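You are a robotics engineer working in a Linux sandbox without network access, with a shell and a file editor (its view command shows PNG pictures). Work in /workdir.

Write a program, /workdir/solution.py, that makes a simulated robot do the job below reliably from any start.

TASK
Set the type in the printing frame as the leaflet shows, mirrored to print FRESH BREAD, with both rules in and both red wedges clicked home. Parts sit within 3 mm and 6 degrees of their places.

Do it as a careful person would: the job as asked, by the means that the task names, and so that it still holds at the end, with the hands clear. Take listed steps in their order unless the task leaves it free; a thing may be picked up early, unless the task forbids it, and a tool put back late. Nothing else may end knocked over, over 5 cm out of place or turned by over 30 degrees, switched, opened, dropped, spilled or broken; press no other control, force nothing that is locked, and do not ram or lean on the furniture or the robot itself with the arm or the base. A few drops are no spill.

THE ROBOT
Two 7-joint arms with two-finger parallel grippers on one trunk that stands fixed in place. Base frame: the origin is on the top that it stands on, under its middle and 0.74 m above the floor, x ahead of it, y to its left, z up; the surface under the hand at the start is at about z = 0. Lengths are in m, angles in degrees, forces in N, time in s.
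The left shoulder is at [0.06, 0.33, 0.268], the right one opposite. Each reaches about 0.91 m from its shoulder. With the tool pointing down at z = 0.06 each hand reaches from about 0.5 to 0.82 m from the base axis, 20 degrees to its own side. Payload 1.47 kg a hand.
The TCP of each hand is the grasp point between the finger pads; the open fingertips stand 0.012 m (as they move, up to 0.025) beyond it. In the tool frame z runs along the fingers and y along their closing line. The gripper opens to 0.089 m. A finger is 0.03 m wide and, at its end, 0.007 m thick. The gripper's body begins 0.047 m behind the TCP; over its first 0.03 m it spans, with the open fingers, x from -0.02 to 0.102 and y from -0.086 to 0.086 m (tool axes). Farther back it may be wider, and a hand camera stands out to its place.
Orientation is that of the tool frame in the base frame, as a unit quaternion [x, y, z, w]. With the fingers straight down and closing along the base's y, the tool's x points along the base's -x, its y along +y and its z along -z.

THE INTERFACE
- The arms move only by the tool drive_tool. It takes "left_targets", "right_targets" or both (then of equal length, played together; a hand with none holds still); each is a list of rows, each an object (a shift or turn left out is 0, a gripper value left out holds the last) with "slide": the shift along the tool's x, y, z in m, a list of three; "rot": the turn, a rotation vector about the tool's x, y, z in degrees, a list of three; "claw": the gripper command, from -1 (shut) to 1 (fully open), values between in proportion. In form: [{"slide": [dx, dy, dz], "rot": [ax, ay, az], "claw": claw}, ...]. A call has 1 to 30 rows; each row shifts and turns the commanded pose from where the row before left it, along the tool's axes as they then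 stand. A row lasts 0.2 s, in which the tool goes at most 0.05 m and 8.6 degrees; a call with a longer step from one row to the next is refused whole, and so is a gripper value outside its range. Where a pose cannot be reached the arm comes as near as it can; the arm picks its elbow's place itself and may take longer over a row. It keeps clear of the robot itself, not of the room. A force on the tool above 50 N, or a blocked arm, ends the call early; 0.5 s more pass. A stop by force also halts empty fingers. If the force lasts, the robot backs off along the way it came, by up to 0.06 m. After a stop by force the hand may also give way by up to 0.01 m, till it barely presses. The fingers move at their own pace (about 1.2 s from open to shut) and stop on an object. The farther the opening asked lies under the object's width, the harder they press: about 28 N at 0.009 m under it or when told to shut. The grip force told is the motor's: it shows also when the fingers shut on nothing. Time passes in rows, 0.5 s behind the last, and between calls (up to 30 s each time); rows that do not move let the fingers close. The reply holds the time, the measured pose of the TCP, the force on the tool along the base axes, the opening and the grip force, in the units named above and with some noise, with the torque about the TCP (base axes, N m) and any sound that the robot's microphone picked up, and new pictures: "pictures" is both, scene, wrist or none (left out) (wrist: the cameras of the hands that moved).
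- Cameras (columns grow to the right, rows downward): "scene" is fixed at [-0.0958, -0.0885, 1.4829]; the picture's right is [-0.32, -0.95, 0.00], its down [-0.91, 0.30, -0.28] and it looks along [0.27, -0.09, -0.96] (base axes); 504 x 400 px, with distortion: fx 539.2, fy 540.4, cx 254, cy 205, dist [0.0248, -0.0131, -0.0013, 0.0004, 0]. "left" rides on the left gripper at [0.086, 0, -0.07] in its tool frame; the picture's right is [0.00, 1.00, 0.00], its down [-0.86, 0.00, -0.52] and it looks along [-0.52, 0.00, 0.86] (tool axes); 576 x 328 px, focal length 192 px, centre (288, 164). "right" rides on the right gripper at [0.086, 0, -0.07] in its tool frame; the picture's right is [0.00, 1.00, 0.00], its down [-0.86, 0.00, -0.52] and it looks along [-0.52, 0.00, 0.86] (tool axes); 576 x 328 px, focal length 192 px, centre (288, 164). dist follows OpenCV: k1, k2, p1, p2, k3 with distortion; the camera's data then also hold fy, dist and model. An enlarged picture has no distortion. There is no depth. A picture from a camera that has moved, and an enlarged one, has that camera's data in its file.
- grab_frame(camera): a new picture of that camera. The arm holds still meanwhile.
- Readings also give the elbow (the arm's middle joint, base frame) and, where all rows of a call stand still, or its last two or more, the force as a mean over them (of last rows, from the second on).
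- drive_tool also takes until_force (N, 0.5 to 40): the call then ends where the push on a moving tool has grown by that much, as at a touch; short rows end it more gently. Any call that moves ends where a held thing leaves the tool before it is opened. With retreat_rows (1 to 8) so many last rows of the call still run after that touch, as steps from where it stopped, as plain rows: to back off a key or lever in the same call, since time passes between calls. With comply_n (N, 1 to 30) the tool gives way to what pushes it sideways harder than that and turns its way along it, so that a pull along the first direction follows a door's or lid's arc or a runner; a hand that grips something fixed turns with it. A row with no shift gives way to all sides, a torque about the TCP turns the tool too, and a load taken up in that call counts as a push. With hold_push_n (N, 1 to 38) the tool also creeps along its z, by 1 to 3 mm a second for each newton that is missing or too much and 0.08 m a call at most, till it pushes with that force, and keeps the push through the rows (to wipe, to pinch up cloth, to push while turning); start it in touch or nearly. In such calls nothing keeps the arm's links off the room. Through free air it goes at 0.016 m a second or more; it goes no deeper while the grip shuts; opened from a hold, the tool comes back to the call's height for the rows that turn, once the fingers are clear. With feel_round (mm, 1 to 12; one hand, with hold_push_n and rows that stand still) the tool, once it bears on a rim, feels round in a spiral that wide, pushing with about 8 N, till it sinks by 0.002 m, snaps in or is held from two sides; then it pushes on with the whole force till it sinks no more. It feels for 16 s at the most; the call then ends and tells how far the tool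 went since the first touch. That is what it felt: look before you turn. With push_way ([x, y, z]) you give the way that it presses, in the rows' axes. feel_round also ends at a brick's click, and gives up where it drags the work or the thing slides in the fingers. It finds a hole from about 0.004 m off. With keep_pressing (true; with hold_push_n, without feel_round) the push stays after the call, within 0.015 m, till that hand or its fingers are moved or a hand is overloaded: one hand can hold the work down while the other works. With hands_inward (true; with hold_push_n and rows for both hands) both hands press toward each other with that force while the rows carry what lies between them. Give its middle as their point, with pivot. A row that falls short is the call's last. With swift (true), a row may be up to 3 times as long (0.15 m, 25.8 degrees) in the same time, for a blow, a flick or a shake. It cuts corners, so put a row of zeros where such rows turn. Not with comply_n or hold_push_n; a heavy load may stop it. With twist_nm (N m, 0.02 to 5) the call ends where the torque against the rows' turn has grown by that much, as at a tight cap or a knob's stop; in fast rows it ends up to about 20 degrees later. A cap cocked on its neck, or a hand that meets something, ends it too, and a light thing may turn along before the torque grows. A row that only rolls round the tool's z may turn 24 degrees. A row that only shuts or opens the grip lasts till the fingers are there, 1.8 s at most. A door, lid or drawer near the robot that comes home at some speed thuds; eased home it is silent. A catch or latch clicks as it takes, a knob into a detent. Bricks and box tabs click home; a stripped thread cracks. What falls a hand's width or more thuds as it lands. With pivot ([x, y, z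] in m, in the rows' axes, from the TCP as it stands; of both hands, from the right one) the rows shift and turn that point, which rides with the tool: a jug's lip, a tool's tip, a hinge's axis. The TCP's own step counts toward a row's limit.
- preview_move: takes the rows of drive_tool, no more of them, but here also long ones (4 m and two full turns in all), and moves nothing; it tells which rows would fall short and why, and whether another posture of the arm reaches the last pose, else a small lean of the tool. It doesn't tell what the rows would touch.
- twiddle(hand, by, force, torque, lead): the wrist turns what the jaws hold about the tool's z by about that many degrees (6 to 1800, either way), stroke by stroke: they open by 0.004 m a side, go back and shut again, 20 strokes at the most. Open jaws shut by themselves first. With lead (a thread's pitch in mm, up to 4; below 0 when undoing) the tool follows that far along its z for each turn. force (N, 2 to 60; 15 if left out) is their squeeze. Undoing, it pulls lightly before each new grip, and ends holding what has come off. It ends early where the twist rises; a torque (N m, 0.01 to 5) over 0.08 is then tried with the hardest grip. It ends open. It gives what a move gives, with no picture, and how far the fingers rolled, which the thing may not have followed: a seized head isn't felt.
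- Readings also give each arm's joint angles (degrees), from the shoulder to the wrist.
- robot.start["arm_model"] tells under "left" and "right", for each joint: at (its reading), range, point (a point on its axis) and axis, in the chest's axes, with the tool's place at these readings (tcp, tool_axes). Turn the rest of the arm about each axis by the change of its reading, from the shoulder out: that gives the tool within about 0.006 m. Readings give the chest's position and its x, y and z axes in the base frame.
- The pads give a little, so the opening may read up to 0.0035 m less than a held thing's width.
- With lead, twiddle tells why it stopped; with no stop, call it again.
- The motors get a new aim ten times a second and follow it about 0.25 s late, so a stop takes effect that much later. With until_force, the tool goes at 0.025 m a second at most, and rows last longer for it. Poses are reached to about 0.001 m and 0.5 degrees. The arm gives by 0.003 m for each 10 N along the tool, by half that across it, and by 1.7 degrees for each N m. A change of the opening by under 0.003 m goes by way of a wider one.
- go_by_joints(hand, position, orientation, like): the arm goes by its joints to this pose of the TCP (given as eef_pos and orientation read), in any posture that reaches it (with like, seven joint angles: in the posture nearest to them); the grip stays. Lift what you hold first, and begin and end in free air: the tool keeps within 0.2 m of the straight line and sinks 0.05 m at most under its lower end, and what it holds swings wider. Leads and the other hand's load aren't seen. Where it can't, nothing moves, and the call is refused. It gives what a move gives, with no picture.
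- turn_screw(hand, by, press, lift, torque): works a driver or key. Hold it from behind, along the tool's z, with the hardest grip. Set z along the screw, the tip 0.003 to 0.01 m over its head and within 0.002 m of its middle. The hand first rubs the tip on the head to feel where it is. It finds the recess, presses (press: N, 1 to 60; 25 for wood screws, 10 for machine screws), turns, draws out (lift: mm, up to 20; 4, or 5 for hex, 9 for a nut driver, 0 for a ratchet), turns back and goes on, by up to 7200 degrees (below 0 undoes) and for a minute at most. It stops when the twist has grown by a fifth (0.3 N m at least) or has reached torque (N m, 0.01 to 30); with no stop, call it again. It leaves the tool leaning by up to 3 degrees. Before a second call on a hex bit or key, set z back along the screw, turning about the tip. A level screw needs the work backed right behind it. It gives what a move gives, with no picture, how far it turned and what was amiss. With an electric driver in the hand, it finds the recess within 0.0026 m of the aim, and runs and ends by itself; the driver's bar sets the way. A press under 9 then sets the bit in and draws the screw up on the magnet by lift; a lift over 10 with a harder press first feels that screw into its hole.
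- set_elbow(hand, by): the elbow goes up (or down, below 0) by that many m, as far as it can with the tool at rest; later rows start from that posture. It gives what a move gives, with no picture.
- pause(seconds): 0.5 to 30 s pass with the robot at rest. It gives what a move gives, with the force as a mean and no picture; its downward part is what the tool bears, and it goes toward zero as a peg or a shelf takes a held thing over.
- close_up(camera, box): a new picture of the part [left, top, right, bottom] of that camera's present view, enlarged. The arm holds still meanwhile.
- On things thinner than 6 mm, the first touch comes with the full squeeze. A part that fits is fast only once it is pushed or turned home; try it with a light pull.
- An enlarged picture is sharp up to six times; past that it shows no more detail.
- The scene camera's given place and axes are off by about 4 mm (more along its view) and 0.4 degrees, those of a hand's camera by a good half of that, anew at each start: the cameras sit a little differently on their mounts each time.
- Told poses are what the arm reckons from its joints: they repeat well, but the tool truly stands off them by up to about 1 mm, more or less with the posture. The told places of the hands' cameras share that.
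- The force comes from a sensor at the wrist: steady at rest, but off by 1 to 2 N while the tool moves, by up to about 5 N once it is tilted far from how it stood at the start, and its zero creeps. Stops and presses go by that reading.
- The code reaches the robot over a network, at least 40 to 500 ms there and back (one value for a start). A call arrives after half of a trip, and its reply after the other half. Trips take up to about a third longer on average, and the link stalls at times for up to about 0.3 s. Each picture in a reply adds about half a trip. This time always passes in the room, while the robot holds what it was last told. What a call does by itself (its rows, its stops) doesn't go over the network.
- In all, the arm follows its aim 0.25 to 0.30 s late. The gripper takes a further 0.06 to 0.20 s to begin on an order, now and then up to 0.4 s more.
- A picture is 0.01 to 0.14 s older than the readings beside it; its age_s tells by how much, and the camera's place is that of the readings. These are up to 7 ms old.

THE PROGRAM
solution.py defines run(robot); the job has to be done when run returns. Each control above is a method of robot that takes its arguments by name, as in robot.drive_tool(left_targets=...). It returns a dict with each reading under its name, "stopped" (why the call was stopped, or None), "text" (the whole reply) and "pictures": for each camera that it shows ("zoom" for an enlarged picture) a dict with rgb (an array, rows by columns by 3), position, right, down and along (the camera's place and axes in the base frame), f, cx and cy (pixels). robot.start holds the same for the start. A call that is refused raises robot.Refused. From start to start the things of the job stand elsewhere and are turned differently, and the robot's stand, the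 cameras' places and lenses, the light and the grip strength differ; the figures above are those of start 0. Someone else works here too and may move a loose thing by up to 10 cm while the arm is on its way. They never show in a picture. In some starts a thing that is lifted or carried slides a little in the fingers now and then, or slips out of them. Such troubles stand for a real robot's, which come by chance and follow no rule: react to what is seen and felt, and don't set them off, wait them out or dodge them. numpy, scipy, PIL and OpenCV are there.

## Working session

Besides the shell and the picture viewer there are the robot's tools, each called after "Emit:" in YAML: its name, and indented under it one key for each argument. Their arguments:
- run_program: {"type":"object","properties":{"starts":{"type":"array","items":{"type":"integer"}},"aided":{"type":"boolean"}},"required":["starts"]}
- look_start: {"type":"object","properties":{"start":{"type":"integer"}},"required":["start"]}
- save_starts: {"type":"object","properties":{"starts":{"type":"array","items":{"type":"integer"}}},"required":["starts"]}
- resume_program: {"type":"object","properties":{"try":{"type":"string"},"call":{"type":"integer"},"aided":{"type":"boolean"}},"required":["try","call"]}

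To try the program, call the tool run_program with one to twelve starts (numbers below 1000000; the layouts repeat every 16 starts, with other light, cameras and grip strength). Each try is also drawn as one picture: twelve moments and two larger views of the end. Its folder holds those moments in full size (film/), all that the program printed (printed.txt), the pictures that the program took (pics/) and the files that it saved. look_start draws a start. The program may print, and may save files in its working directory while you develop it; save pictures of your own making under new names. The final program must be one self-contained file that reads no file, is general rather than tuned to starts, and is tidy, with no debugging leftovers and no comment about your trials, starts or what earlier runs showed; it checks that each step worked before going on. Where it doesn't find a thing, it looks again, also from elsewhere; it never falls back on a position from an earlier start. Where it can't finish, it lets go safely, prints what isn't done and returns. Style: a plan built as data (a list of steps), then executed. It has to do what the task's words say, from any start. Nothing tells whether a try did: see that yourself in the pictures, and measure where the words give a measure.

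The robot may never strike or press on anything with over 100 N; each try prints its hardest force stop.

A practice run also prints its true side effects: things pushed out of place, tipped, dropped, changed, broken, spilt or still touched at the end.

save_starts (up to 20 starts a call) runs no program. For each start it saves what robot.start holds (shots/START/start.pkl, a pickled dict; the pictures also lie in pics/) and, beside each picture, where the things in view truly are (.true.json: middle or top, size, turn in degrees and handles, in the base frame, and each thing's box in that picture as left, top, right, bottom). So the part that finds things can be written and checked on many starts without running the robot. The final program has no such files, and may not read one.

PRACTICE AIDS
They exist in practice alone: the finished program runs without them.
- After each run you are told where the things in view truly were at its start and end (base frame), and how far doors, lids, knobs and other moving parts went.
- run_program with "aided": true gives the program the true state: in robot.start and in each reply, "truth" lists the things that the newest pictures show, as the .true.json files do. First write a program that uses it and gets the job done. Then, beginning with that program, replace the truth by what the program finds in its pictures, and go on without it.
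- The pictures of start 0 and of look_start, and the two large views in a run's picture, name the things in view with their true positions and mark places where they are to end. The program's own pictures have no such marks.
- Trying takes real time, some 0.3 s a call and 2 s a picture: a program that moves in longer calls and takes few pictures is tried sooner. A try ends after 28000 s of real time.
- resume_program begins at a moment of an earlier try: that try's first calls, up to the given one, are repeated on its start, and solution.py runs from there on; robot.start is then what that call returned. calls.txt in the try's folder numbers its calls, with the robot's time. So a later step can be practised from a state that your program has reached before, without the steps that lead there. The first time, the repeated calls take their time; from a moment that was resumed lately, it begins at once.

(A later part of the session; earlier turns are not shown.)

```bash
cd /workdir/dev; wc -l p*.py; cat p0_head.py; cat p5*.py
```

```text
   40 p0_head.py
   36 p1_glyphs.py
  194 p2_geom.py
  546 p3_vision.py
  161 p4_arm.py
  115 p5_table.py
  611 p6_job.py
   52 p7_plan.py
 1755 total
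"""Sets FRESH BREAD in the printing frame, as the leaflet shows.

Poses are 4 x 4 matrices in the base frame; lengths are in m and angles in degrees. A part's own
frame stands at the middle of its foot, with x along the row (to the right) and y up the letter.
"""
from contextlib import suppress
from dataclasses import dataclass, replace
from functools import lru_cache
from itertools import islice, product
from typing import Callable

import cv2
import numpy as np
from scipy.optimize import least_squares
from scipy.spatial.transform import Rotation

# ---------------------------------------------------------------- the things of the job

# Width, depth and height of each body; the ink of letters and rules stands RELIEF above it.
LETTER_WIDTHS = {'F': 0.0264, 'R': 0.0317, 'E': 0.0286, 'S': 0.0297, 'H': 0.0297, 'B': 0.0307,
                 'A': 0.0332, 'D': 0.0308, 'K': 0.0322, 'O': 0.0335, 'P': 0.0288}
SIZES = {letter: (width, 0.036, 0.019) for letter, width in LETTER_WIDTHS.items()}
SIZES.update(rule=(0.1602, 0.012, 0.019), wedge=(0.0199, 0.0357, 0.0207))
RELIEF = 0.0034
STRIPE = (0.1557, 0.004)            # the ink of a rule
WEDGE_FOOT = (0.014, 0.0087)        # width of the wedge's foot and height of its taper
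BEVEL = 0.0004

FRAME_SIZE = (0.2166, 0.1844, 0.019)
FRAME_FLOOR = 0.008
FRAME_BEVEL = (0.0007, 0.0016)      # how far it shows on the top and down a wall
FRAME_MARK = (-0.0201, 0.0201, -0.0892, -0.081)     # left, right, near, far
POCKETS = {
    'far rule': (-0.0753, 0.0874, 0.063, 0.0769),
    'far row': (-0.0870, 0.0835, 0.0081, 0.0466),
    'near row': (-0.0915, 0.0880, -0.0466, -0.0081),
    'near rule': (-0.0753, 0.0874, -0.0769, -0.063),
}
END_GAP, LETTER_GAP = 0.001, 0.0004   # the play at a row's right end and between its letters
LEAFLET = (0.42, 0.30, 22.0)        # width, height along the sheet, lean


# ---------------------------------------------------------------- the table


@dataclass(eq=False)
class Part:
    kind: str
    pose: np.ndarray

    @property
    def box(self):
        return part_box(self.kind, self.pose)


@dataclass(frozen=True)
class Place:
    """Where a part belongs: its pocket, and how far to the right of the frame's middle."""
    kind: str
    pocket: str
    x: float

    def __str__(self):
        return f'the {self.kind} in the {self.pocket.replace("rule", "slot")}'

    def pose(self, frame):
        return frame @ pose_of((self.x, np.mean(POCKETS[self.pocket][2:]), FRAME_FLOOR))


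def column(middle, radius, low, high):
    """Boxes that make up a round column."""
    half = np.array([0.95, 0.39]) * radius
    return [box(pose_of((*middle, 0), yaw), (*-half, low), (*half, high)) for yaw in (0, 45, 90, 135)]


def around(spot, reach, height=0.03):
    return corners(box(pose_of((spot[0], spot[1], 0)), (-reach, -reach, 0), (reach, reach, height)))


class Table:
    """What is known of the things on the table."""

    def __init__(self, shoulders):
        self.frame = self.leaflet = None
        self.loose, self.set = [], {}
        self.views = []
        self.top = box(np.eye(4), (-1, -1.5, -0.05), (1.5, 1.5, -0.001))
        self.stands = column((0, 0), 0.05, 0, 0.06) + [box(np.eye(4), (-0.11, -0.03, 0.06), (0.07, 0.03, 0.11))]
        for shoulder in shoulders:
            self.stands += column(shoulder, 0.065, 0, 0.33)

    def tall(self):
        return self.stands + ([] if self.leaflet is None else [leaflet_box(self.leaflet)])

    def parts(self, but=None):
        return [part.box for part in (*self.loose, *self.set.values()) if part is not but]

    def low(self, but=None):
        return self.parts(but) + [self.top] + ([] if self.frame is None else [frame_box(self.frame)])

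    def note(self, kind, pose):
        """Enters a part that was seen, in place of what was thought to lie there."""
        part = Part(kind, pose)
        if clearance([part.box], [other.box for other in self.set.values()]) < -0.007:
            return None
        self.loose = [other for other in self.loose if clearance([other.box], [part.box]) > -0.005] + [part]
        return part

    def forget(self, spot):
        """Drops the loose parts about a spot where something went wrong."""
        self.loose = [part for part in self.loose if clearance([part.box], column(spot[:2], 0.04, 0, 0.05)) > 0]

    def lying(self, kind):
        return [part for part in self.loose if part.kind == kind]

    def on_frame(self, spot):
        return bool((np.abs(carry(inverse(self.frame), (*spot[:2], 0))[:2]) < np.array(FRAME_SIZE[:2]) / 2).all())

    def ground_under(self, eye, point):
        """The spot of the ground under something that shows at a point of a top view."""
        ground = 0.014 if self.on_frame(point) else 0.002
        return at_height(eye, point, ground + point[2] - 0.002) - [0, 0, point[2] - 0.002]

    def known(self, eye, point):
        """Whether the ray from the eye through a point meets the middle of a part that is known."""
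        for middle, half in self.parts():
            hit = at_height(eye, point, middle[2, 3] + 0.005)
            if (np.abs(carry(inverse(middle), hit)) < np.maximum(half - 0.004, 0.009)).all():
                return True
        return False

    def bare(self, pose, half):
        """Whether the latest picture that shows this patch of the table shows nothing on it."""
        for view in self.views[::-1]:
            if view.sees(carry(pose, np.c_[centred(*(2 * np.array(half))), np.zeros(4)])).all():
                rgb, points = view.flatten(pose, half, 0.002)
                if view.sees(points.reshape(-1, 3)).all():
                    shade = cv2.GaussianBlur(np.log(rgb + 10), (0, 0), 1.0)
                    steps = max(np.abs(shade[3:] - shade[:-3]).max(), np.abs(shade[:, 3:] - shade[:, :-3]).max())
                    return steps < 0.12
        return False


def calibrate(sightings, frame):
    """How a camera sits on its mount and where the frame stands, from (told camera, frame as seen) pairs."""
    def poses(state):
        return nudge(state[:6]), frame @ nudge(np.r_[state[6:8], 0, 0, 0, state[8]])

    def misses(state):
        mount, pose = poses(state)
        errors = [offset_of(inverse(pose) @ told @ mount @ seen) / [5e-4, 5e-4, 3e-4, 0.004, 0.004, 0.001]
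                  for told, seen in sightings]
        return np.concatenate([*errors, state[:3] / 0.0025, state[3:6] / 0.004])

    return poses(least_squares(misses, np.zeros(9), x_scale=1e-3, loss='soft_l1', f_scale=2).x)
```

```bash
cd /workdir/dev; cat p6_job.py | head -420
```

```text
# ---------------------------------------------------------------- the job

HIGH = 0.32         # a height of the TCP that clears everything
HOVER = 0.045       # how far short of a grasp the hand stops to look
SPARE = 0.011       # how much wider than a part the fingers open
TIPPING = -30       # the tool's lean for taking a part that it is to turn up by a right angle
PARK = (55, 0.36, HIGH)
TURNS, PITCHES = (0, 90, 180, 270), (0, -12, 12, -24, 24)
MAKESHIFTS = [list(product((-15, 15, -28, 28), [0.007], [0.0])),
              list(product((0, -15, 15, -28, 28), (0.007, 0.0042), (0.0, -0.009, 0.009)))]

# Where the hands look from, round by round: bearing toward their own side, radius and height.
LOOKOUTS = [[(-50, 0.38, HIGH), (0, 0.36, HIGH), (50, 0.36, HIGH)],
            [(-25, 0.26, HIGH), (25, 0.26, HIGH)],
            [(-70, 0.28, HIGH), (-25, 0.48, HIGH), (25, 0.48, HIGH), (80, 0.30, HIGH)]]


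def behind(tool, height):
    """The tool drawn back along the fingers until it stands that much higher."""
    return tool @ pose_of((0, 0, height / tool[2, 2]))


def raised(pose, height):
    return shifted(pose, (0, 0, height))


def carrying_height(kind):
    """Low, so that a part that slips has no long fall, yet clear of the set type even if it sags."""
    return 0.039 + 0.06 * SIZES[kind][0]


@dataclass(frozen=True)
class Hold:
    """A way to grip a part that lies on some face: the tool's turn against it, and its lean.

    The other entries make do in a tight spot: pads aslant to the part, a shallow grip, or one off the middle.
    """
    kind: str
    face: str
    turn: int
    pitch: int
    slant: int = 0
    depth: float = 0.007
    slide: float = 0.0

    @property
    def width(self):
        return laid(self.kind, self.face)[1][1 if self.turn % 180 == 0 else 0]

    @property
    def tool(self):
        """The tool's pose in the part's frame before the fingers close."""
        return self.tool_at(self.slant)

    @property
    def closed(self):
        """The same once the pads have squared the part."""
        return self.tool_at(0)

    def tool_at(self, slant):
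        """The fingers keep clear of where a letter's right neighbour will be."""
        pose, (width, _, height) = laid(self.kind, self.face)
        depth = self.depth + np.abs(np.sin(np.radians([self.pitch, self.slant]))) @ (-0.006, self.width / 2)
        if self.pitch == TIPPING:
            tip = np.maximum(carry(pose, (0, 0, 0.0125)), (-1, -1, max(0.008, height - 0.03)))
        elif self.face == 'foot':
            tip = (min(0.0, width / 2 - 0.0165) if self.turn % 180 == 0 else 0.0, 0, SIZES[self.kind][2] - depth)
        else:
            tip = (0, 0, height - depth)
        return (inverse(pose) @ pose_of(tip, self.turn) @ DOWN @ pose_of(pitch=self.pitch, roll=slant)
                @ pose_of((self.slide, 0, -fingertip(self.width))))


@dataclass(frozen=True, eq=False)
class Move:
    """An arm takes a part from one pose to another."""
    strain: float
    arm: Arm
    part: Part
    hold: Hold
    start: np.ndarray
    end: np.ndarray = None


def easiest_first(moves):
    return sorted((move for move in moves if move.strain < np.inf), key=lambda move: move.strain)


class Job:
    def __init__(self, robot, places):
        self.places = places
        self.arms = [Arm(robot, side) for side in ('left', 'right')]
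        self.table = Table([arm.shoulder for arm in self.arms])

    # ------------------------------------------------------------ getting about

    def room(self, arm, tools, opening, but=None):
        """The least gaps that the arm leaves to the tall things and to the low ones, in any of these tool poses."""
        hands, forearms = zip(*(arm.boxes(tool, opening) for tool in tools))
        leaflet = [] if self.table.leaflet is None else [leaflet_box(self.table.leaflet)]
        return np.array([min(clearance(sum(hands, []), self.table.tall()), clearance(forearms, leaflet)),
                         clearance(sum(hands, []), self.table.low(but))])

    def route(self, arm, tool, beyond=(), tries=2):
        """Tool poses that lead, as low as may be, clear of everything to a pose, within reach of those beyond."""
        start, goal = arm.stance(), arm.stance(tool)
        needed = np.minimum((0.015, 0.006), self.room(arm, [arm.tool, tool], arm.opening) - 0.002)
        level = max(start[HEIGHT], goal[HEIGHT])
        groups = [] if self.table.leaflet is None else [[[start, goal]]]
        for height in [level] + [h for h in (0.13, 0.2, HIGH) if h > level] if groups else [HIGH]:
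            groups.append([[start, np.r_[start[BEARING], radius or start[RADIUS], height, first[TWIST:]],
                            np.r_[goal[BEARING], radius or goal[RADIUS], height, second[TWIST:]], goal]
                           for radius in (None, 0.36, 0.28, 0.21)
                           for first, second in ((start, goal), (goal, goal), (start, start))])
        for ways in groups:
            clear = (poses for poses in (arm.swing(way) or [tool] for way in ways)
                     if (self.room(arm, poses, arm.opening) >= needed).all())
            for poses in islice(clear, tries):
                if arm.reaches([*poses, *beyond]):
                    return poses
        return None

    def go(self, arm, tool, tries=12):
        """Takes a hand to a pose, if there is a way."""
        poses = self.route(arm, tool, tries=tries)
        if poses is None:
            return False
        ran = arm.follow(poses)
        self.check_load(arm)
        if not ran or gap_between(arm.tool, tool)[0] > 0.01:
            raise Trouble(f'the {arm.side} hand was stopped on its way')
        return True

    def travel(self, arm, tool):
        self.make_way(arm)
        if not self.go(arm, tool):
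            raise Trouble(f'the {arm.side} hand finds no clear way')

    def visit(self, stops):
        """Takes the open hands to one (arm, tool pose) after another, leaving out those without a way."""
        for arm, tool in stops:
            self.make_way(arm)
            if self.go(arm, tool, tries=2):
                if arm.opening < WIDEST - 0.005:
                    arm.open_to(WIDEST)
                yield arm

    def lookout(self, arm, bearing, radius, height):
        return arm.tool_at([arm.sign * bearing, radius, height, 0, 0, 15, 0])

    def park(self, arm):
        spot = self.lookout(arm, *PARK)
        if distance(arm.tool, spot) > 0.02 and not self.go(arm, spot):
            raise Trouble(f'the {arm.side} hand cannot get out of the way')
        if arm.swivel > 30:
            arm.straighten()

    def make_way(self, arm):
        """Parks the other arm."""
        self.park(self.arms[arm is self.arms[0]])

    def inmost_first(self):
        return sorted(self.arms, key=lambda arm: arm.sign * arm.tool[1, 3])

    def clear_hands(self):
        for arm in self.inmost_first()[::-1]:
            self.park(arm)

    def strain(self, arm, tool, opening, but=None):
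        """How awkward a tool pose is for the arm; infinite where it is out of the question."""
        stance, wrist = arm.stance(tool), distance(carry(tool, (0, 0, -0.25)), arm.shoulder)
        across = -arm.sign * stance[BEARING]
        if (abs(stance[TWIST]) > 165 or tool[2, 2] > -0.4 or not 0.175 < wrist < 0.71
                or (across > 76 and wrist > 0.42) or self.room(arm, [tool], opening, but).min() < -0.0005):
            return np.inf
        tight = 0.02 - clearance(gripper_boxes(tool, opening), self.table.tall())
        return ((stance[TWIST] / 150) ** 2 + np.linalg.norm(stance[4:]) / 8 + 100 * max(0, tight)
                + 40 * max(0, 0.22 - wrist) + 20 * max(0, wrist - 0.62) + max(0, across - 68) / 4)

    def viewpoints(self, arms, target, pitches=(0, 20), heights=(0.22, 0.26, 0.32)):
        """Easy poses from which a hand's camera looks at a target, one to a side, as (arm, tool pose)."""
        stops = []
        for turn in TURNS:
            options = []
            for arm, pitch, height in product(arms, pitches, heights):
                tool = pose_of(yaw=yaw_of(target) + turn) @ DOWN @ pose_of(pitch=pitch)
                camera = tool @ arm.camera
                ray = camera[:3, 2] - 0.12 * camera[:3, 1]
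                tool[:3, 3] = target[:3, 3] + ray * (height / ray[2]) - camera[:3, 3]
                if self.room(arm, [tool], WIDEST).min() > 0.02:
                    options.append((self.strain(arm, tool, WIDEST) + 10 * height, arm, tool))
            stops += sorted(options, key=lambda option: option[0])[:1]
        return [(arm, tool) for cost, arm, tool in sorted(stops, key=lambda stop: stop[0]) if cost < np.inf]

    def circle(self, stops):
        """Visits viewpoints in the order that takes least turning."""
        return self.visit(sorted(stops, key=lambda stop: (stop[0].side, stop[0].stance(stop[1])[TWIST])))

    # ------------------------------------------------------------ finding things

    def find_frame(self):
        """Finds the frame by its yellow mark, and the leaflet behind it."""
        frames, views = [], []
        for lookout in sum(LOOKOUTS, []):
            for arm in self.visit((arm, self.lookout(arm, *lookout)) for arm in self.arms):
                views.append(arm.enlarge(np.r_[0, 0, arm.size], self.table.tall()))
                frames += [read_frame(views[-1], *mark) for mark in marks_in(views[-1])]
            pose, support = max(frames, key=lambda reading: reading[1], default=(None, 0.0))
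            if support > 0.6:
                self.table.frame = pose_of((*pose[:2, 3], 0), yaw_of(pose))
                score, foot = max((read_leaflet(view, self.table.frame) for view in views), key=lambda r: r[0])
                if score > 0.05:
                    self.table.leaflet = foot
                    return
        raise Trouble('the frame or the leaflet is nowhere to be seen')

    def calibrate(self, arm):
        """Learns how the hand's camera sits, by looking at the frame from all sides."""
        frame, sightings = self.table.frame, []
        for _ in self.circle(self.viewpoints([arm], frame)):
            view = arm.look(corners(frame_box(frame)), self.table.tall())
            fits = [fit(view, 'frame', frame @ pose_of((x, 0, 0)), (0.01, 0.01, 0.005, 0.5, 0.5, 2),
                        (0.006, 0.004, 0.002, 0.001, 0.001)) for x in (-0.006, 0, 0.006)]
            pose, support = max(fits, key=lambda result: result[1])
            if support > 0.55:
                sightings.append((view.told, inverse(view.camera) @ pose))
        if not sightings:
            raise Trouble(f'the {arm.side} camera gets no good look at the frame')
        arm.mount, self.table.frame = calibrate(sightings, frame)

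    def missing(self):
        """The kinds of which too few are known to fill the empty places."""
        wanted = [place.kind for place in self.places if place not in self.table.set]
        return [kind for kind in sorted(set(wanted)) if len(self.table.lying(kind)) < wanted.count(kind)]

    def identify(self, arm, sort, spot):
        """Takes a close look at a spot of the ground, and enters the part that lies there."""
        screens = self.table.tall()
        view = arm.look(around(spot, 0.04), screens)
        if sort == 'wedge':
            pose, support = read_wedge(view, spot) or (None, 0.0)
            return self.table.note('wedge', pose) if support > 0.55 else None
        matches = match_type(view, spot)
        like, kind, pose, support = read_letter(view, matches)
        stretch = next((pose for score, kind, pose in matches[:2] if kind == 'rule' and score > 0.5), None)
        if like < 0.8 and stretch is not None:
            view = arm.look(corners(box(stretch, (-0.16, -0.02, 0), (0.16, 0.02, 0.03))), screens)
            kind, (like, pose, support) = 'rule', read_rule(view, stretch)
        return self.table.note(kind, pose) if like > 0.8 and support > 0.4 else None

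    def examine(self, sort, spot):
        """Looks from all sides at something that may have fallen over, and enters it if it is a missing part."""
        kinds = [kind for kind in self.missing() if (kind == 'wedge') == (sort == 'wedge')]
        stops = self.viewpoints(self.arms, pose_of(spot), (-12, 0, 20), (0.16, 0.2, 0.26)) if kinds else []
        area = around(spot, 0.12 if 'rule' in kinds else 0.05)
        views = [arm.look(area, self.table.tall()) for arm in self.circle(stops)]
        if views:
            like, pose, kind = max(((*read_fallen(views, kind, spot), kind) for kind in kinds), key=lambda r: r[0])
            if like > 0.75:
                self.table.note(kind, pose)

    def scan(self, arm, cells, wary=False):
        """Looks over the cells of the table that are in sight, window by window; returns the others.

        When wary, it takes in all of them and reckons with parts that have fallen over.
        """
        table, view = self.table, arm.outlook(self.table.tall())
        patches = cells[:, None] + np.c_[centred(0.056, 0.056), np.zeros(4)]
        pixels = view.project(patches)
        usable = (view.sees(patches.reshape(-1, 3)).reshape(-1, 4).all(1)
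                  & (np.linalg.norm(cells[:, :2] - view.eye[:2], axis=1) < 1.1 * view.eye[2]))
        span = arm.size * np.clip(0.14 / view.eye[2], 1 / 3, 1)
        lows = np.array(list(product(np.linspace(0, 1, 13), repeat=2))) * (arm.size - span)
        within = usable & ((pixels.min(1) > lows[:, None]) & (pixels.max(1) < lows[:, None] + span)).all(2)
        unseen, suspects = np.ones(len(cells), bool), []
        while (wary or self.missing()) and (within & unseen).sum(1).max() >= min(6, 1 + unseen.sum() // 60):
            best = (within & unseen).sum(1).argmax()
            view = arm.enlarge(np.r_[lows[best], lows[best] + span], table.tall())
            table.views.append(view)
            low, high = cells[within[best], :2].min(0), cells[within[best], :2].max(0)
            area = (low + high) / 2, (high - low) / 2 + 0.02
            fresh = (spot for spot in spots_in(view, *area) if not table.known(view.eye, spot[1]))
            for sort, point in islice(fresh, 8):
                if wary and sort == 'wedge':
                    suspects.append((sort, point))
                else:
                    self.identify(arm, sort, table.ground_under(view.eye, point))
            suspects += lumps_in(view, *area, table.parts()) if wary else []
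            unseen &= ~within[best]
        for sort, point in islice((spot for spot in suspects if not table.known(view.eye, spot[1])), 4):
            self.examine(sort, table.ground_under(view.eye, point))
        return cells[unseen]

    def find_parts(self, near=None):
        """Looks from one place after another until no part is missing, first about the spot near."""
        grid = np.array(list(product(np.arange(0, 0.7, 0.025), np.arange(-0.85, 0.86, 0.025), [0.022])))
        reach = np.min([np.linalg.norm(grid[:, :2] - arm.shoulder, axis=1) for arm in self.arms], 0)
        grid = grid[(reach > 0.09) & (reach < 0.62)]
        if near is not None:
            self.table.forget(near)
            for arm in self.visit(self.viewpoints(self.arms, pose_of((*near[:2], 0)))):
                self.scan(arm, grid[np.linalg.norm(grid[:, :2] - near[:2], axis=1) < 0.14], wary=True)
                if not self.missing():
                    return
        for aside in (0, 10):
            cells = grid
            stops = [(arm, self.lookout(arm, bearing + aside, radius, height))
                     for group in LOOKOUTS for arm in self.inmost_first() for bearing, radius, height in group]
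            for arm in self.visit(stop for stop in stops if self.missing()
                                  and any(distance(cell, stop[1]) < 0.3 for cell in cells)):
                cells = self.scan(arm, cells, wary=aside > 0 or near is not None)
        if self.missing():
            raise Lost('not found: ' + ', '.join(self.missing()))

    # ------------------------------------------------------------ choosing a way

    def grasps(self, part, lying, turns, pitches, makeshifts=((),)):
        """The ways to grip a part in some pose and nothing else, as moves without an end."""
        moves = []
        for spin in (0, 180) if part.kind in ('rule', 'wedge') else (0,):
            pose = levelled(part.kind, lying) @ pose_of(yaw=spin)
            for turn, pitch, makeshift in product(turns, pitches, makeshifts):
                hold = Hold(part.kind, face_of(pose), turn, pitch, *makeshift)
                if hold.width < 0.06 and self.fingers_fit(part, hold, pose):
                    moves += [Move(self.strain(arm, pose @ hold.tool, hold.width + SPARE, part), arm, part, hold, pose)
                              for arm in self.arms]
        return easiest_first(moves)

    def fingers_fit(self, part, hold, pose):
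        """Whether the fingers can go round a part and close on it without touching anything else."""
        fingers = [finger for spare in (-0.004, SPARE) for finger in finger_boxes(pose @ hold.tool, hold.width + spare)]
        return clearance(fingers, self.table.low(part)) > -0.001

    def moves(self, grasps, end):
        """The grasps that can also put their part at the end."""
        return easiest_first(
            replace(move, end=end, strain=move.strain + self.strain(move.arm, end @ move.hold.closed,
                                                                    move.hold.width + 0.006, move.part))
            for move in grasps)

    def doable(self, moves):
        """The first of the moves that its arm agrees to, or None."""
        refused = set()
        for move in islice((move for move in moves if (move.arm, move.hold) not in refused), 12):
            self.make_way(move.arm)
            first, last = move.start @ move.hold.tool, move.end @ move.hold.closed
            if not self.route(move.arm, behind(first, HOVER), [first]):
                refused.add((move.arm, move.hold))
            elif self.route(move.arm, raised(last, HOVER), [last]):
                return move
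        return None

    def bare_spots(self, part, face, goal):
        """Poses for a part on the bare table, those on its way to the goal first."""
        spots = sorted(product(np.arange(0.14, 0.5, 0.03), np.arange(-0.54, 0.55, 0.03)),
                       key=lambda spot: distance(spot, part.pose) + distance(spot, goal))
        pose, size = laid(part.kind, face)
        for spot, yaw in product(spots, range(0, 360, 45)):
            ground = pose_of((*spot, 0), yaw)
            others = self.table.tall() + [other for other in self.table.low(part) if other is not self.table.top]
            if (clearance([part_box(part.kind, ground @ pose)], others) > 0.025
                    and self.table.bare(ground, size[:2] / 2 + 0.015)):
                yield ground @ pose

    def leads_on(self, part, rest, goal):
        """Whether a part would be easy to take to the goal from a resting place, or else to turn up."""
        if face_of(rest) == 'foot':
            return any(move.strain < 2.5 for move in self.moves(self.grasps(part, rest, (0, 180), (0,)), goal))
        return any(move.strain < 6 and (FACES[face] @ move.hold.tool)[2, 2] < -0.4
                   for move in self.grasps(part, rest, TURNS, (TIPPING,))
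                   for face in better_faces(part.kind, move.hold.face))

    def detours(self, part, goal):
        """Moves that lay a part where it is better off: a quarter turn nearer to upright, or easier to take."""
        face = face_of(part.pose)
        plans = [(new, (TIPPING,), [()]) for new in better_faces(part.kind, face)]
        for new, pitches, makeshifts in plans + [(face, PITCHES, makeshifts) for makeshifts in ([()], *MAKESHIFTS)]:
            grasps = self.grasps(part, part.pose, TURNS, pitches, makeshifts)[:40]
            options = (self.moves(grasps, rest)[:3] for rest in islice(self.bare_spots(part, new, goal), 600))
            good = (moves for moves in options if moves and self.leads_on(part, moves[0].end, goal))
            for moves in islice(good, 5 if grasps and new != face else 40 if grasps else 0):
                yield from moves

    # ------------------------------------------------------------ handling

    def check_load(self, arm):
        if arm.load and arm.opening < 0.006:
            kind, arm.load = arm.load.kind, None
            raise Trouble(f'the {kind} slipped out of the fingers', arm.tool[:3, 3])

    def sight_part(self, arm, part):
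        """Looks at a loose part anew; returns what lies there now, if anything."""
        self.table.loose.remove(part)
        middle, half = part.box
        if tilt_of(levelled(part.kind, part.pose)) > 8:
            like, pose = fit_sketch([arm.look(corners((middle, half + 0.015)))], part.kind, part.pose, height=0.0005)
            return self.table.note(part.kind, pose) if like > 0.75 else None
        if part.kind != 'rule':
            return self.identify(arm, 'wedge' if part.kind == 'wedge' else 'type', part.pose[:3, 3])
        like, pose, support = read_rule(arm.look(corners((middle, half + [0.025, 0.01, 0]))), part.pose)
        return self.table.note('rule', pose) if like > 0.7 and support > 0.4 else None

    def pick(self, move):
        """Looks at the part once more from close by, grips it and lifts it."""
        arm, hold, spot = move.arm, move.hold, move.start[:3, 3]
        arm.open_to(hold.width + SPARE)
        self.travel(arm, behind(move.start @ hold.tool, HOVER))
        part = self.sight_part(arm, move.part)
        if part is None or part.kind != hold.kind:
            raise Trouble(f'the {hold.kind} is no longer where it was', spot)
        seen = levelled(part.kind, part.pose)
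        if part.kind in ('rule', 'wedge') and gap_between(seen, move.start)[1] > 120:
            seen = seen @ pose_of(yaw=180)
        tool = seen @ hold.tool
        if (gap_between(seen, move.start)[1] > 20 or not self.fingers_fit(part, hold, seen)
                or self.room(arm, [tool], hold.width + SPARE, part).min() < -0.002):
            raise Trouble(f'the {hold.kind} lies otherwise than it did')
        arm.follow([behind(tool, HOVER - 0.01), behind(tool, 0.018)], 0.01)
```

```bash
cd /workdir/dev; sed -n 420,611p p6_job.py; cat p7_plan.py; cat tail.py
```

```text
        arm.follow([behind(tool, HOVER - 0.01), behind(tool, 0.018)], 0.01)
        arm.settle(behind(tool, 0.018))
        arm.follow([tool], 0.003, until_force=6)
        if gap_between(arm.tool, tool)[0] < 0.003:
            arm.open_to(0)
            if -0.004 < arm.opening - hold.width < (0.008 if hold.slant else 0.002):
                self.table.loose.remove(part)
                arm.load = Part(part.kind, inverse(hold.closed))
                lift = max(carrying_height(part.kind) - footing(part.kind, seen)[2, 3], 0.02)
                arm.follow([raised(tool, lift)], 0.012)
                return self.check_load(arm)
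            arm.open_to(hold.width + SPARE)
        arm.follow([behind(tool, HOVER)], 0.012)
        raise Trouble(f'the fingers missed the {hold.kind}', spot)

    def let_go(self, arm, spare):
        """Opens the fingers a little and draws them back; returns the part where it is thought to be."""
        part = Part(arm.load.kind, arm.tool @ arm.load.pose)
        arm.load = None
        arm.open_to(arm.opening + 0.001 + spare)
        arm.rise(HOVER)
        return part

    def put_down(self, arm, rest):
        tool = rest @ inverse(arm.load.pose)
        self.travel(arm, raised(tool, carrying_height(arm.load.kind)))
        arm.follow([raised(tool, 0.022)], 0.01)
        arm.follow([raised(tool, -0.006)], 0.002, until_force=4)
        self.check_load(arm)
        self.table.note(self.let_go(arm, SPARE).kind, rest)

    def unload(self):
        """Lifts low hands clear and puts down what one still holds, on a bare spot if it can; returns where."""
        for arm in self.arms:
            lowest = min(corners(a_box)[:, 2].min() for a_box in arm.boxes(arm.tool, arm.opening)[0])
            if lowest < 0.037:
                arm.rise(0.04 - lowest)
                self.check_load(arm)
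            if arm.load:
                part = Part(arm.load.kind, arm.tool @ arm.load.pose)
                rests = (rest for rest in self.bare_spots(part, face_of(part.pose), part.pose)
                         if self.strain(arm, rest @ inverse(arm.load.pose), arm.opening) < 5)
                rest = next(rests, raised(part.pose, -footing(part.kind, part.pose)[2, 3]))
                self.put_down(arm, rest)
                return rest[:3, 3]
        return None

    # ------------------------------------------------------------ setting the type

    def sight_frame(self, arm, place=None):
        """The frame as the hand's camera sees it, as a whole or about a place."""
        frame = self.table.frame
        x, reach = (place.x, max(0.07, SIZES[place.kind][0] / 2 + 0.03)) if place else (0.0, 0.11)
        area = box(frame, (max(x - reach, -0.11), -0.095, 0.019), (min(x + reach, 0.11), 0.095, 0.019))
        others = self.table.parts() + ([part_box(arm.load.kind, arm.tool @ arm.load.pose)] if arm.load else [])
        return fit(arm.look(corners(area), self.table.tall()), 'frame', frame,
                   (0.0015, 0.0015, 0.0007, 0.15, 0.15, 0.3), (0.003, 0.002, 0.001, 0.001), others)[0]

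    def sight_load(self, arm):
        """Sees how the part sits in the fingers."""
        kind, guess = arm.load.kind, arm.tool @ arm.load.pose
        middle, half = part_box(kind, guess)
        view = arm.look(corners((middle, half + [0.02 if kind == 'rule' else 0.007, 0.005, 0.005])))
        rocking, pitches = (1, (0,)) if kind == 'wedge' else (3, (0, -7, 7, -14, 14))
        pose, support = best_fit(view, kind, guess, (0.004, 0.001, 0.002, 0.7, rocking, 0.7), SHIFTS, pitches)
        if support < 0.45:
            raise Trouble(f'the {kind} does not sit in the fingers as it should')
        arm.load.pose = inverse(arm.tool) @ pose

    def enter(self, arm, place):
        """Lowers the held part into the mouth of its pocket; returns the part's pose once seated."""
        aside = pose_of((-0.0035 if place.kind in GLYPHS else 0.0, 0, 0))
        slack, force = ((0.0004, 0.0004, 0.001, 0.25), 4) if place.kind == 'rule' else ((0.001, 0.0005, 0.001, 0.8), 8)
        for _ in range(3):
            self.sight_load(arm)
            frame = self.sight_frame(arm, place)
            entry = place.pose(frame) @ aside @ inverse(arm.load.pose)
            if clearance(finger_boxes(entry, arm.opening), [frame_box(frame)]) < -0.003:
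                raise Trouble(f'the {place.kind} sits too deep in the fingers')
            arm.follow([raised(entry, 0.028)], 0.005)
            arm.settle(raised(entry, 0.028))
            arm.follow([raised(entry, 0.015)], 0.004, until_force=6)
            arm.settle(raised(entry, 0.014), slack, 6)
            arm.follow([raised(arm.tool, entry[2, 3] + 0.003 - arm.tool[2, 3])], 0.0012, until_force=force)
            self.check_load(arm)
            if arm.tool[2, 3] - entry[2, 3] > 0.007:
                arm.drive([{}] * 3, hold_push_n=8, feel_round=2.5, push_way=(-arm.tool[2, :3]).tolist())
                self.check_load(arm)
            if arm.tool[2, 3] - entry[2, 3] < 0.007:
                return place.pose(frame)
            arm.rise(0.024)
            self.check_load(arm)
        raise Trouble(f'{place} does not go in')

    def close_gap(self, arm, seat):
        """Slides the held letter along its row, just off the floor, up to its neighbour."""
        for _ in range(3):
            x, _, z = carry(inverse(seat), (arm.tool @ arm.load.pose)[:3, 3])
            if x > -0.0012:
                return
            arm.follow([raised(arm.tool, 0.003 - z)] if z < 0.0015 else [], 0.002)
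            arm.follow([shifted(arm.tool, seat[:3, 0] * (0.0003 - x))], 0.001, until_force=5)
            self.check_load(arm)

    def press_home(self, arm):
        """Presses a wedge down until it clicks; where no click is heard, tries it with a light pull."""
        for force in (20, 35):
            if not arm.clicked:
                arm.follow([raised(arm.tool, -0.02)], 0.001, until_force=force)
        if not arm.clicked and arm.follow([raised(arm.tool, 0.007)], 0.001, until_force=5):
            raise Trouble('the wedge does not click home')

    def insert(self, arm, place):
        """Sets the held part in its pocket: a letter next to its neighbour, a wedge clicked home."""
        above = raised(place.pose(self.table.frame), carrying_height(place.kind) - FRAME_FLOOR)
        self.travel(arm, above @ inverse(arm.load.pose))
        arm.clicked = False
        seat = self.enter(arm, place)
        if place.kind in GLYPHS:
            self.close_gap(arm, seat)
        if not arm.clicked:
            arm.follow([raised(arm.tool, -0.008)], 0.0012, until_force=4)
        if place.kind == 'wedge':
            self.press_home(arm)
        return self.let_go(arm, 0.006)

    def shows_seated(self, view, frame, place):
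        """Whether a picture shows the part of a place sitting in it."""
        part, seat = self.table.set[place], place.pose(frame)
        part.pose, support = best_fit(view, part.kind, part.pose, (0.003, 0.002, 0.002, 2, 2, 3), SHIFTS,
                                      others=self.table.parts(part) + [frame_box(frame)])
        if part.kind not in GLYPHS and gap_between(seat, part.pose)[1] > 90:
            seat = seat @ pose_of(yaw=180)
        off = carry(inverse(seat), part.box[0][:3, 3]) - [0, 0, part.box[1][2] + 0.0008]
        return support > 0.4 and (np.abs(off) < [0.0024, 0.0022, 0.0024]).all() and gap_between(seat, part.pose)[1] < 4

    def sits_well(self, arm, place):
        """Takes a close look at a part in the frame, and tells whether it sits in its place."""
        frame, (middle, half) = self.sight_frame(arm, place), self.table.set[place].box
        return self.shows_seated(arm.look(corners((middle, half + 0.008))), frame, place)

    def bring(self, place):
        """Moves a part of the right kind one leg on; tells whether it now sits in its place."""
        goal, parts = place.pose(self.table.frame), self.table.lying(place.kind)
        parts = [part for part in parts if self.table.on_frame(part.pose[:3, 3])] or parts
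        upright = [part for part in parts if face_of(part.pose) == 'foot']
        move = self.doable(self.moves([grasp for part in upright
                                       for grasp in self.grasps(part, part.pose, (0, 180), PITCHES[:3])], goal))
        if move:
            self.pick(move)
            self.table.set[place] = self.insert(move.arm, place)
            if self.sits_well(move.arm, place) or move.arm.clicked:
                return True
            raise Trouble('it does not sit as it should', self.table.set.pop(place).pose[:3, 3])
        for part in reversed(upright or parts):
            move = self.doable(self.detours(part, goal))
            if move:
                self.pick(move)
                self.put_down(move.arm, move.end)
                return False
        raise Trouble(f'the {place.kind} is out of reach', parts[0].pose[:3, 3])

    def set_part(self, place):
        """Brings a part to its place, taking stock again whenever something goes wrong."""
        trouble = spot = None
        for _ in range(14):
            try:
                rest = self.unload()
                for arm in self.arms:
                    if arm.swivel > 60:
                        self.park(arm)
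                near, spot = spot if rest is None else rest, None
                self.find_parts(near)
                if self.bring(place):
                    return
            except Lost:
                raise
            except Trouble as error:
                trouble, spot = error, error.spot
                print(f'Trouble with {place}: {trouble}.')
        raise trouble or Trouble('it takes too many moves')

    def proofread(self):
        """Looks over the whole frame once more, and closer and from elsewhere at whatever seems amiss."""
        doubtful = self.places
        for arm in self.visit(self.viewpoints(self.arms, self.table.frame)):
            frame, view = self.sight_frame(arm), arm.look(corners(frame_box(self.table.frame)))
            doubtful = [place for place in doubtful
                        if not (self.shows_seated(view, frame, place) or self.sits_well(arm, place))]
            if not doubtful:
                return
        raise Trouble('out of place: ' + ', '.join(map(str, doubtful)))


# ---------------------------------------------------------------- the plan


@dataclass(frozen=True)
class Step:
    name: str
    action: Callable
    arguments: tuple = ()


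def places_in_order():
    """The leaflet's order: each row from the right, so that it prints mirrored; the wedges; the rules."""
    letters, wedges, rules = [], [], []
    for side, word in (('far', 'FRESH'), ('near', 'BREAD')):
        left, right = POCKETS[side + ' row'][:2]
        edge = right - END_GAP + LETTER_GAP
        for kind in word:
            edge -= LETTER_GAP + SIZES[kind][0]
            letters.append(Place(kind, side + ' row', edge + SIZES[kind][0] / 2))
        wedges.append(Place('wedge', side + ' row', (left + edge) / 2))
        rules.append(Place('rule', side + ' rule', float(np.mean(POCKETS[side + ' rule'][:2]))))
    return letters + wedges + rules


def make_plan(job):
    return [
        Step('raise the hands', job.clear_hands),
        Step('find the frame', job.find_frame),
        *(Step(f'calibrate the {arm.side} camera', job.calibrate, (arm,)) for arm in job.arms),
        Step('find the parts', job.find_parts),
        *(Step(f'set {place}', job.set_part, (place,)) for place in job.places),
        Step('check the whole frame', job.proofread),
        Step('take the hands away', job.clear_hands),
    ]


def run(robot):
    job = Job(robot, places_in_order())
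    plan = make_plan(job)
    for number, step in enumerate(plan):
        try:
            step.action(*step.arguments)
        except (Trouble, robot.Refused) as error:
            print(f'Cannot {step.name}: {error}.')
            print('Not done: ' + '; '.join(step.name for step in plan[number:]) + '.')
            for action in (job.unload, job.clear_hands):
                with suppress(Trouble, robot.Refused):
                    action()
            return
    print('FRESH BREAD is set and locked.')


# ================================================================ development logging
import pickle, sys, time, traceback
np.set_printoptions(precision=2, suppress=True, linewidth=220, legacy='1.25')
_LOG = {'fits': [], 'job': None}
_out = open('log.txt', 'w')
def _p(*a):
    print(*a, file=_out); _out.flush()
_print = print
def print(*a, **k):
    _print(*a, **k)
    if 'file' not in k: _print('##', *a, file=_out)
def _fmt(x):
    if isinstance(x, np.ndarray) and x.shape == (4, 4): return '<%.4f %.4f %.4f y%.1f t%.1f>' % (*x[:3, 3], yaw_of(x), tilt_of(x))
    if isinstance(x, Arm): return x.side
    if isinstance(x, Move): return 'Move(%.1f %s %s %s %s)' % (x.strain, x.arm.side, x.hold, _fmt(x.start), _fmt(x.end))
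    if isinstance(x, Part): return 'Part(%s %s)' % (x.kind, _fmt(x.pose))
    if isinstance(x, (tuple, list)): return '(' + ', '.join(map(_fmt, x[:6])) + ')'
    if callable(x): return 'fn'
    if isinstance(x, float): return '%.4f' % x
    return str(x)
def _trace(cls, name, enter=False):
    f = getattr(cls, name)
    def g(self, *a, **k):
        if enter: _p('>', name, _fmt(a), 't=%.0f cpu=%.0f' % (max(x.reply['clock'] for x in _LOG['job'].arms), time.process_time()), 'sw', [round(x.swivel) for x in _LOG['job'].arms])
        r = f(self, *a, **k)
        if not enter or r is not None: _p('  <', name, '' if enter else _fmt(a), '->', _fmt(r))
        return r
    setattr(cls, name, g)
for _n in ('pick', 'insert', 'put_down', 'find_parts', 'set_part', 'calibrate', 'examine', 'proofread'): _trace(Job, _n, True)
for _n in ('identify', 'sits_well'): _trace(Job, _n)
_init = Job.__init__
def _init2(self, robot, *a):
    _init(self, robot, *a); _LOG['job'] = self
Job.__init__ = _init2
_cal = calibrate
def calibrate(s, f):
    m, p = _cal(s, f); d = offset_of(m)
    _p('   mount', len(s), d[:3] * 1000, np.degrees(d[3:]), 'frame', _fmt(p), 'res', [tuple(np.round(offset_of(inverse(p) @ t @ m @ x)[:3] * 1000, 1)) for t, x in s], 'leaflet', _fmt(_LOG['job'].table.leaflet))
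    return m, p
def _logged(f):
    def g(view, kind, guess, freedom, *a, **k):
        pose, sup = f(view, kind, guess, freedom, *a, **k)
        who = sys._getframe(1).f_code.co_name
        if who.startswith(('sight', 'shows')):
            d = offset_of(inverse(guess) @ pose); _p('    fit', who, kind, 'pic', view.number, d[:3] * 1000, np.degrees(d[3:]), 'sup %.2f' % sup)
            _LOG['fits'].append((who, kind, view.number, guess, pose, sup))
        return pose, sup
    return g
fit, best_fit = _logged(fit), _logged(best_fit)
_rf = read_fallen
def read_fallen(views, kind, spot):
    del _SK[:]; s, p = _rf(views, kind, spot)
    _p('    fallen', kind, [v.number for v in views], '%.3f' % s, face_of(p), _fmt(footing(kind, p)), '|', ', '.join('%s %.3f t%.0f' % (face_of(q), x, tilt_of(footing(kind, q))) for x, q in sorted(_SK, key=lambda r: -r[0])[:7]))
    _LOG['fits'].append(('fallen', kind, [v.number for v in views], spot, p, s))
    return s, p
_SK = []
_fs = fit_sketch
def fit_sketch(views, kind, guess, *a, **k):
    s, p = _fs(views, kind, guess, *a, **k)
    _SK.append((s, p))
    if 'height' in k: _p('    sketch', kind, [v.number for v in views], k, '%.3f' % s, face_of(p), _fmt(footing(kind, p)))
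    return s, p
_enl = Arm.enlarge
_PICS = []
def _enl2(self, *a, **k):
    v = _enl(self, *a, **k); v.number = len(_PICS)
    _PICS.append(dict(jpg=cv2.imencode('.png', v.rgb.astype(np.uint8))[1], told=v.told, mount=self.mount, f=v.f, centre=v.centre, screens=v.screens, tool=self.tool.copy(), opening=self.opening, who=[sys._getframe(i).f_code.co_name for i in (1, 2)]))
    return v
Arm.enlarge = _enl2
_drive = Arm.drive
def _drive2(self, rows, **o):
    r = _drive(self, rows, **o)
    extra = [l for l in self.reply['text'].split('\n') if not l.startswith(('clock', 'left_', 'right_', 'chest', 'stopped in row'))and l.strip() and 'joints allow' not in l]
    if o or not r or extra:
        _p('    drive', len(rows), {k: v for k, v in o.items() if k != 'push_way'}, _fmt(self.tool), 'F', self.reply[self.side + '_contact_force'], 'w', self.opening, (self.reply['stopped'] or '').replace('stopped in ', '').replace('the force on the tool changed by as much as was asked', 'TOUCH').split('; the comm')[0][:110], extra or '')
    return r
Arm.drive = _drive2
_settle = Arm.settle
def _settle2(self, tool, *a):
    t = self.reply['clock']; _settle(self, tool, *a); d = offset_of(inverse(tool) @ self.tool)
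    if a: _p('    settle', d[:3] * 1000, np.degrees(d[3:]), '%.1fs' % (self.reply['clock'] - t))
Arm.settle = _settle2
_reaches = Arm.reaches
def _reaches2(self, poses):
    r = _reaches(self, poses)
    key = (self.side, tuple(self.stance(poses[-1]).round(1)))
    if not r and key != _LOG.get('last'): _p('    unreachable', self.side, self.stance()[:4], '->', self.stance(poses[-1]))
    _LOG['last'] = key
    return r
Arm.reaches = _reaches2
_straighten = Arm.straighten
def _straighten2(self):
    j, t = self.reply[self.side + '_joint angles'], self.reply['clock']; _straighten(self)
    _p('    straighten', self.side, j, '->', self.reply[self.side + '_joint angles'], '%.1fs' % (self.reply['clock'] - t), self.reply['stopped'])
Arm.straighten = _straighten2
_route = Job.route
def _route2(self, arm, tool, beyond=(), **k):
    r = _route(self, arm, tool, beyond, **k)
    if r is not None and arm.load and max(p[2, 3] for p in r) > 0.11: _p('    HIGH CARRY', max(p[2, 3] for p in r), arm.stance()[:4], '->', arm.stance(tool)[:4])
    return r
Job.route = _route2
_run = run
def run(robot):
    try:
        _run(robot)
    except Exception:
        _p(traceback.format_exc()); raise
    finally:
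        t = _LOG['job'].table
        pickle.dump(dict(pics=_PICS, fits=_LOG['fits'], frame=t.frame, leaflet=t.leaflet, loose=[(p.kind, p.pose) for p in t.loose], set=[(k.kind, k.pocket, k.x, p.pose) for k, p in t.set.items()]), open('dump.pkl', 'wb'))
```

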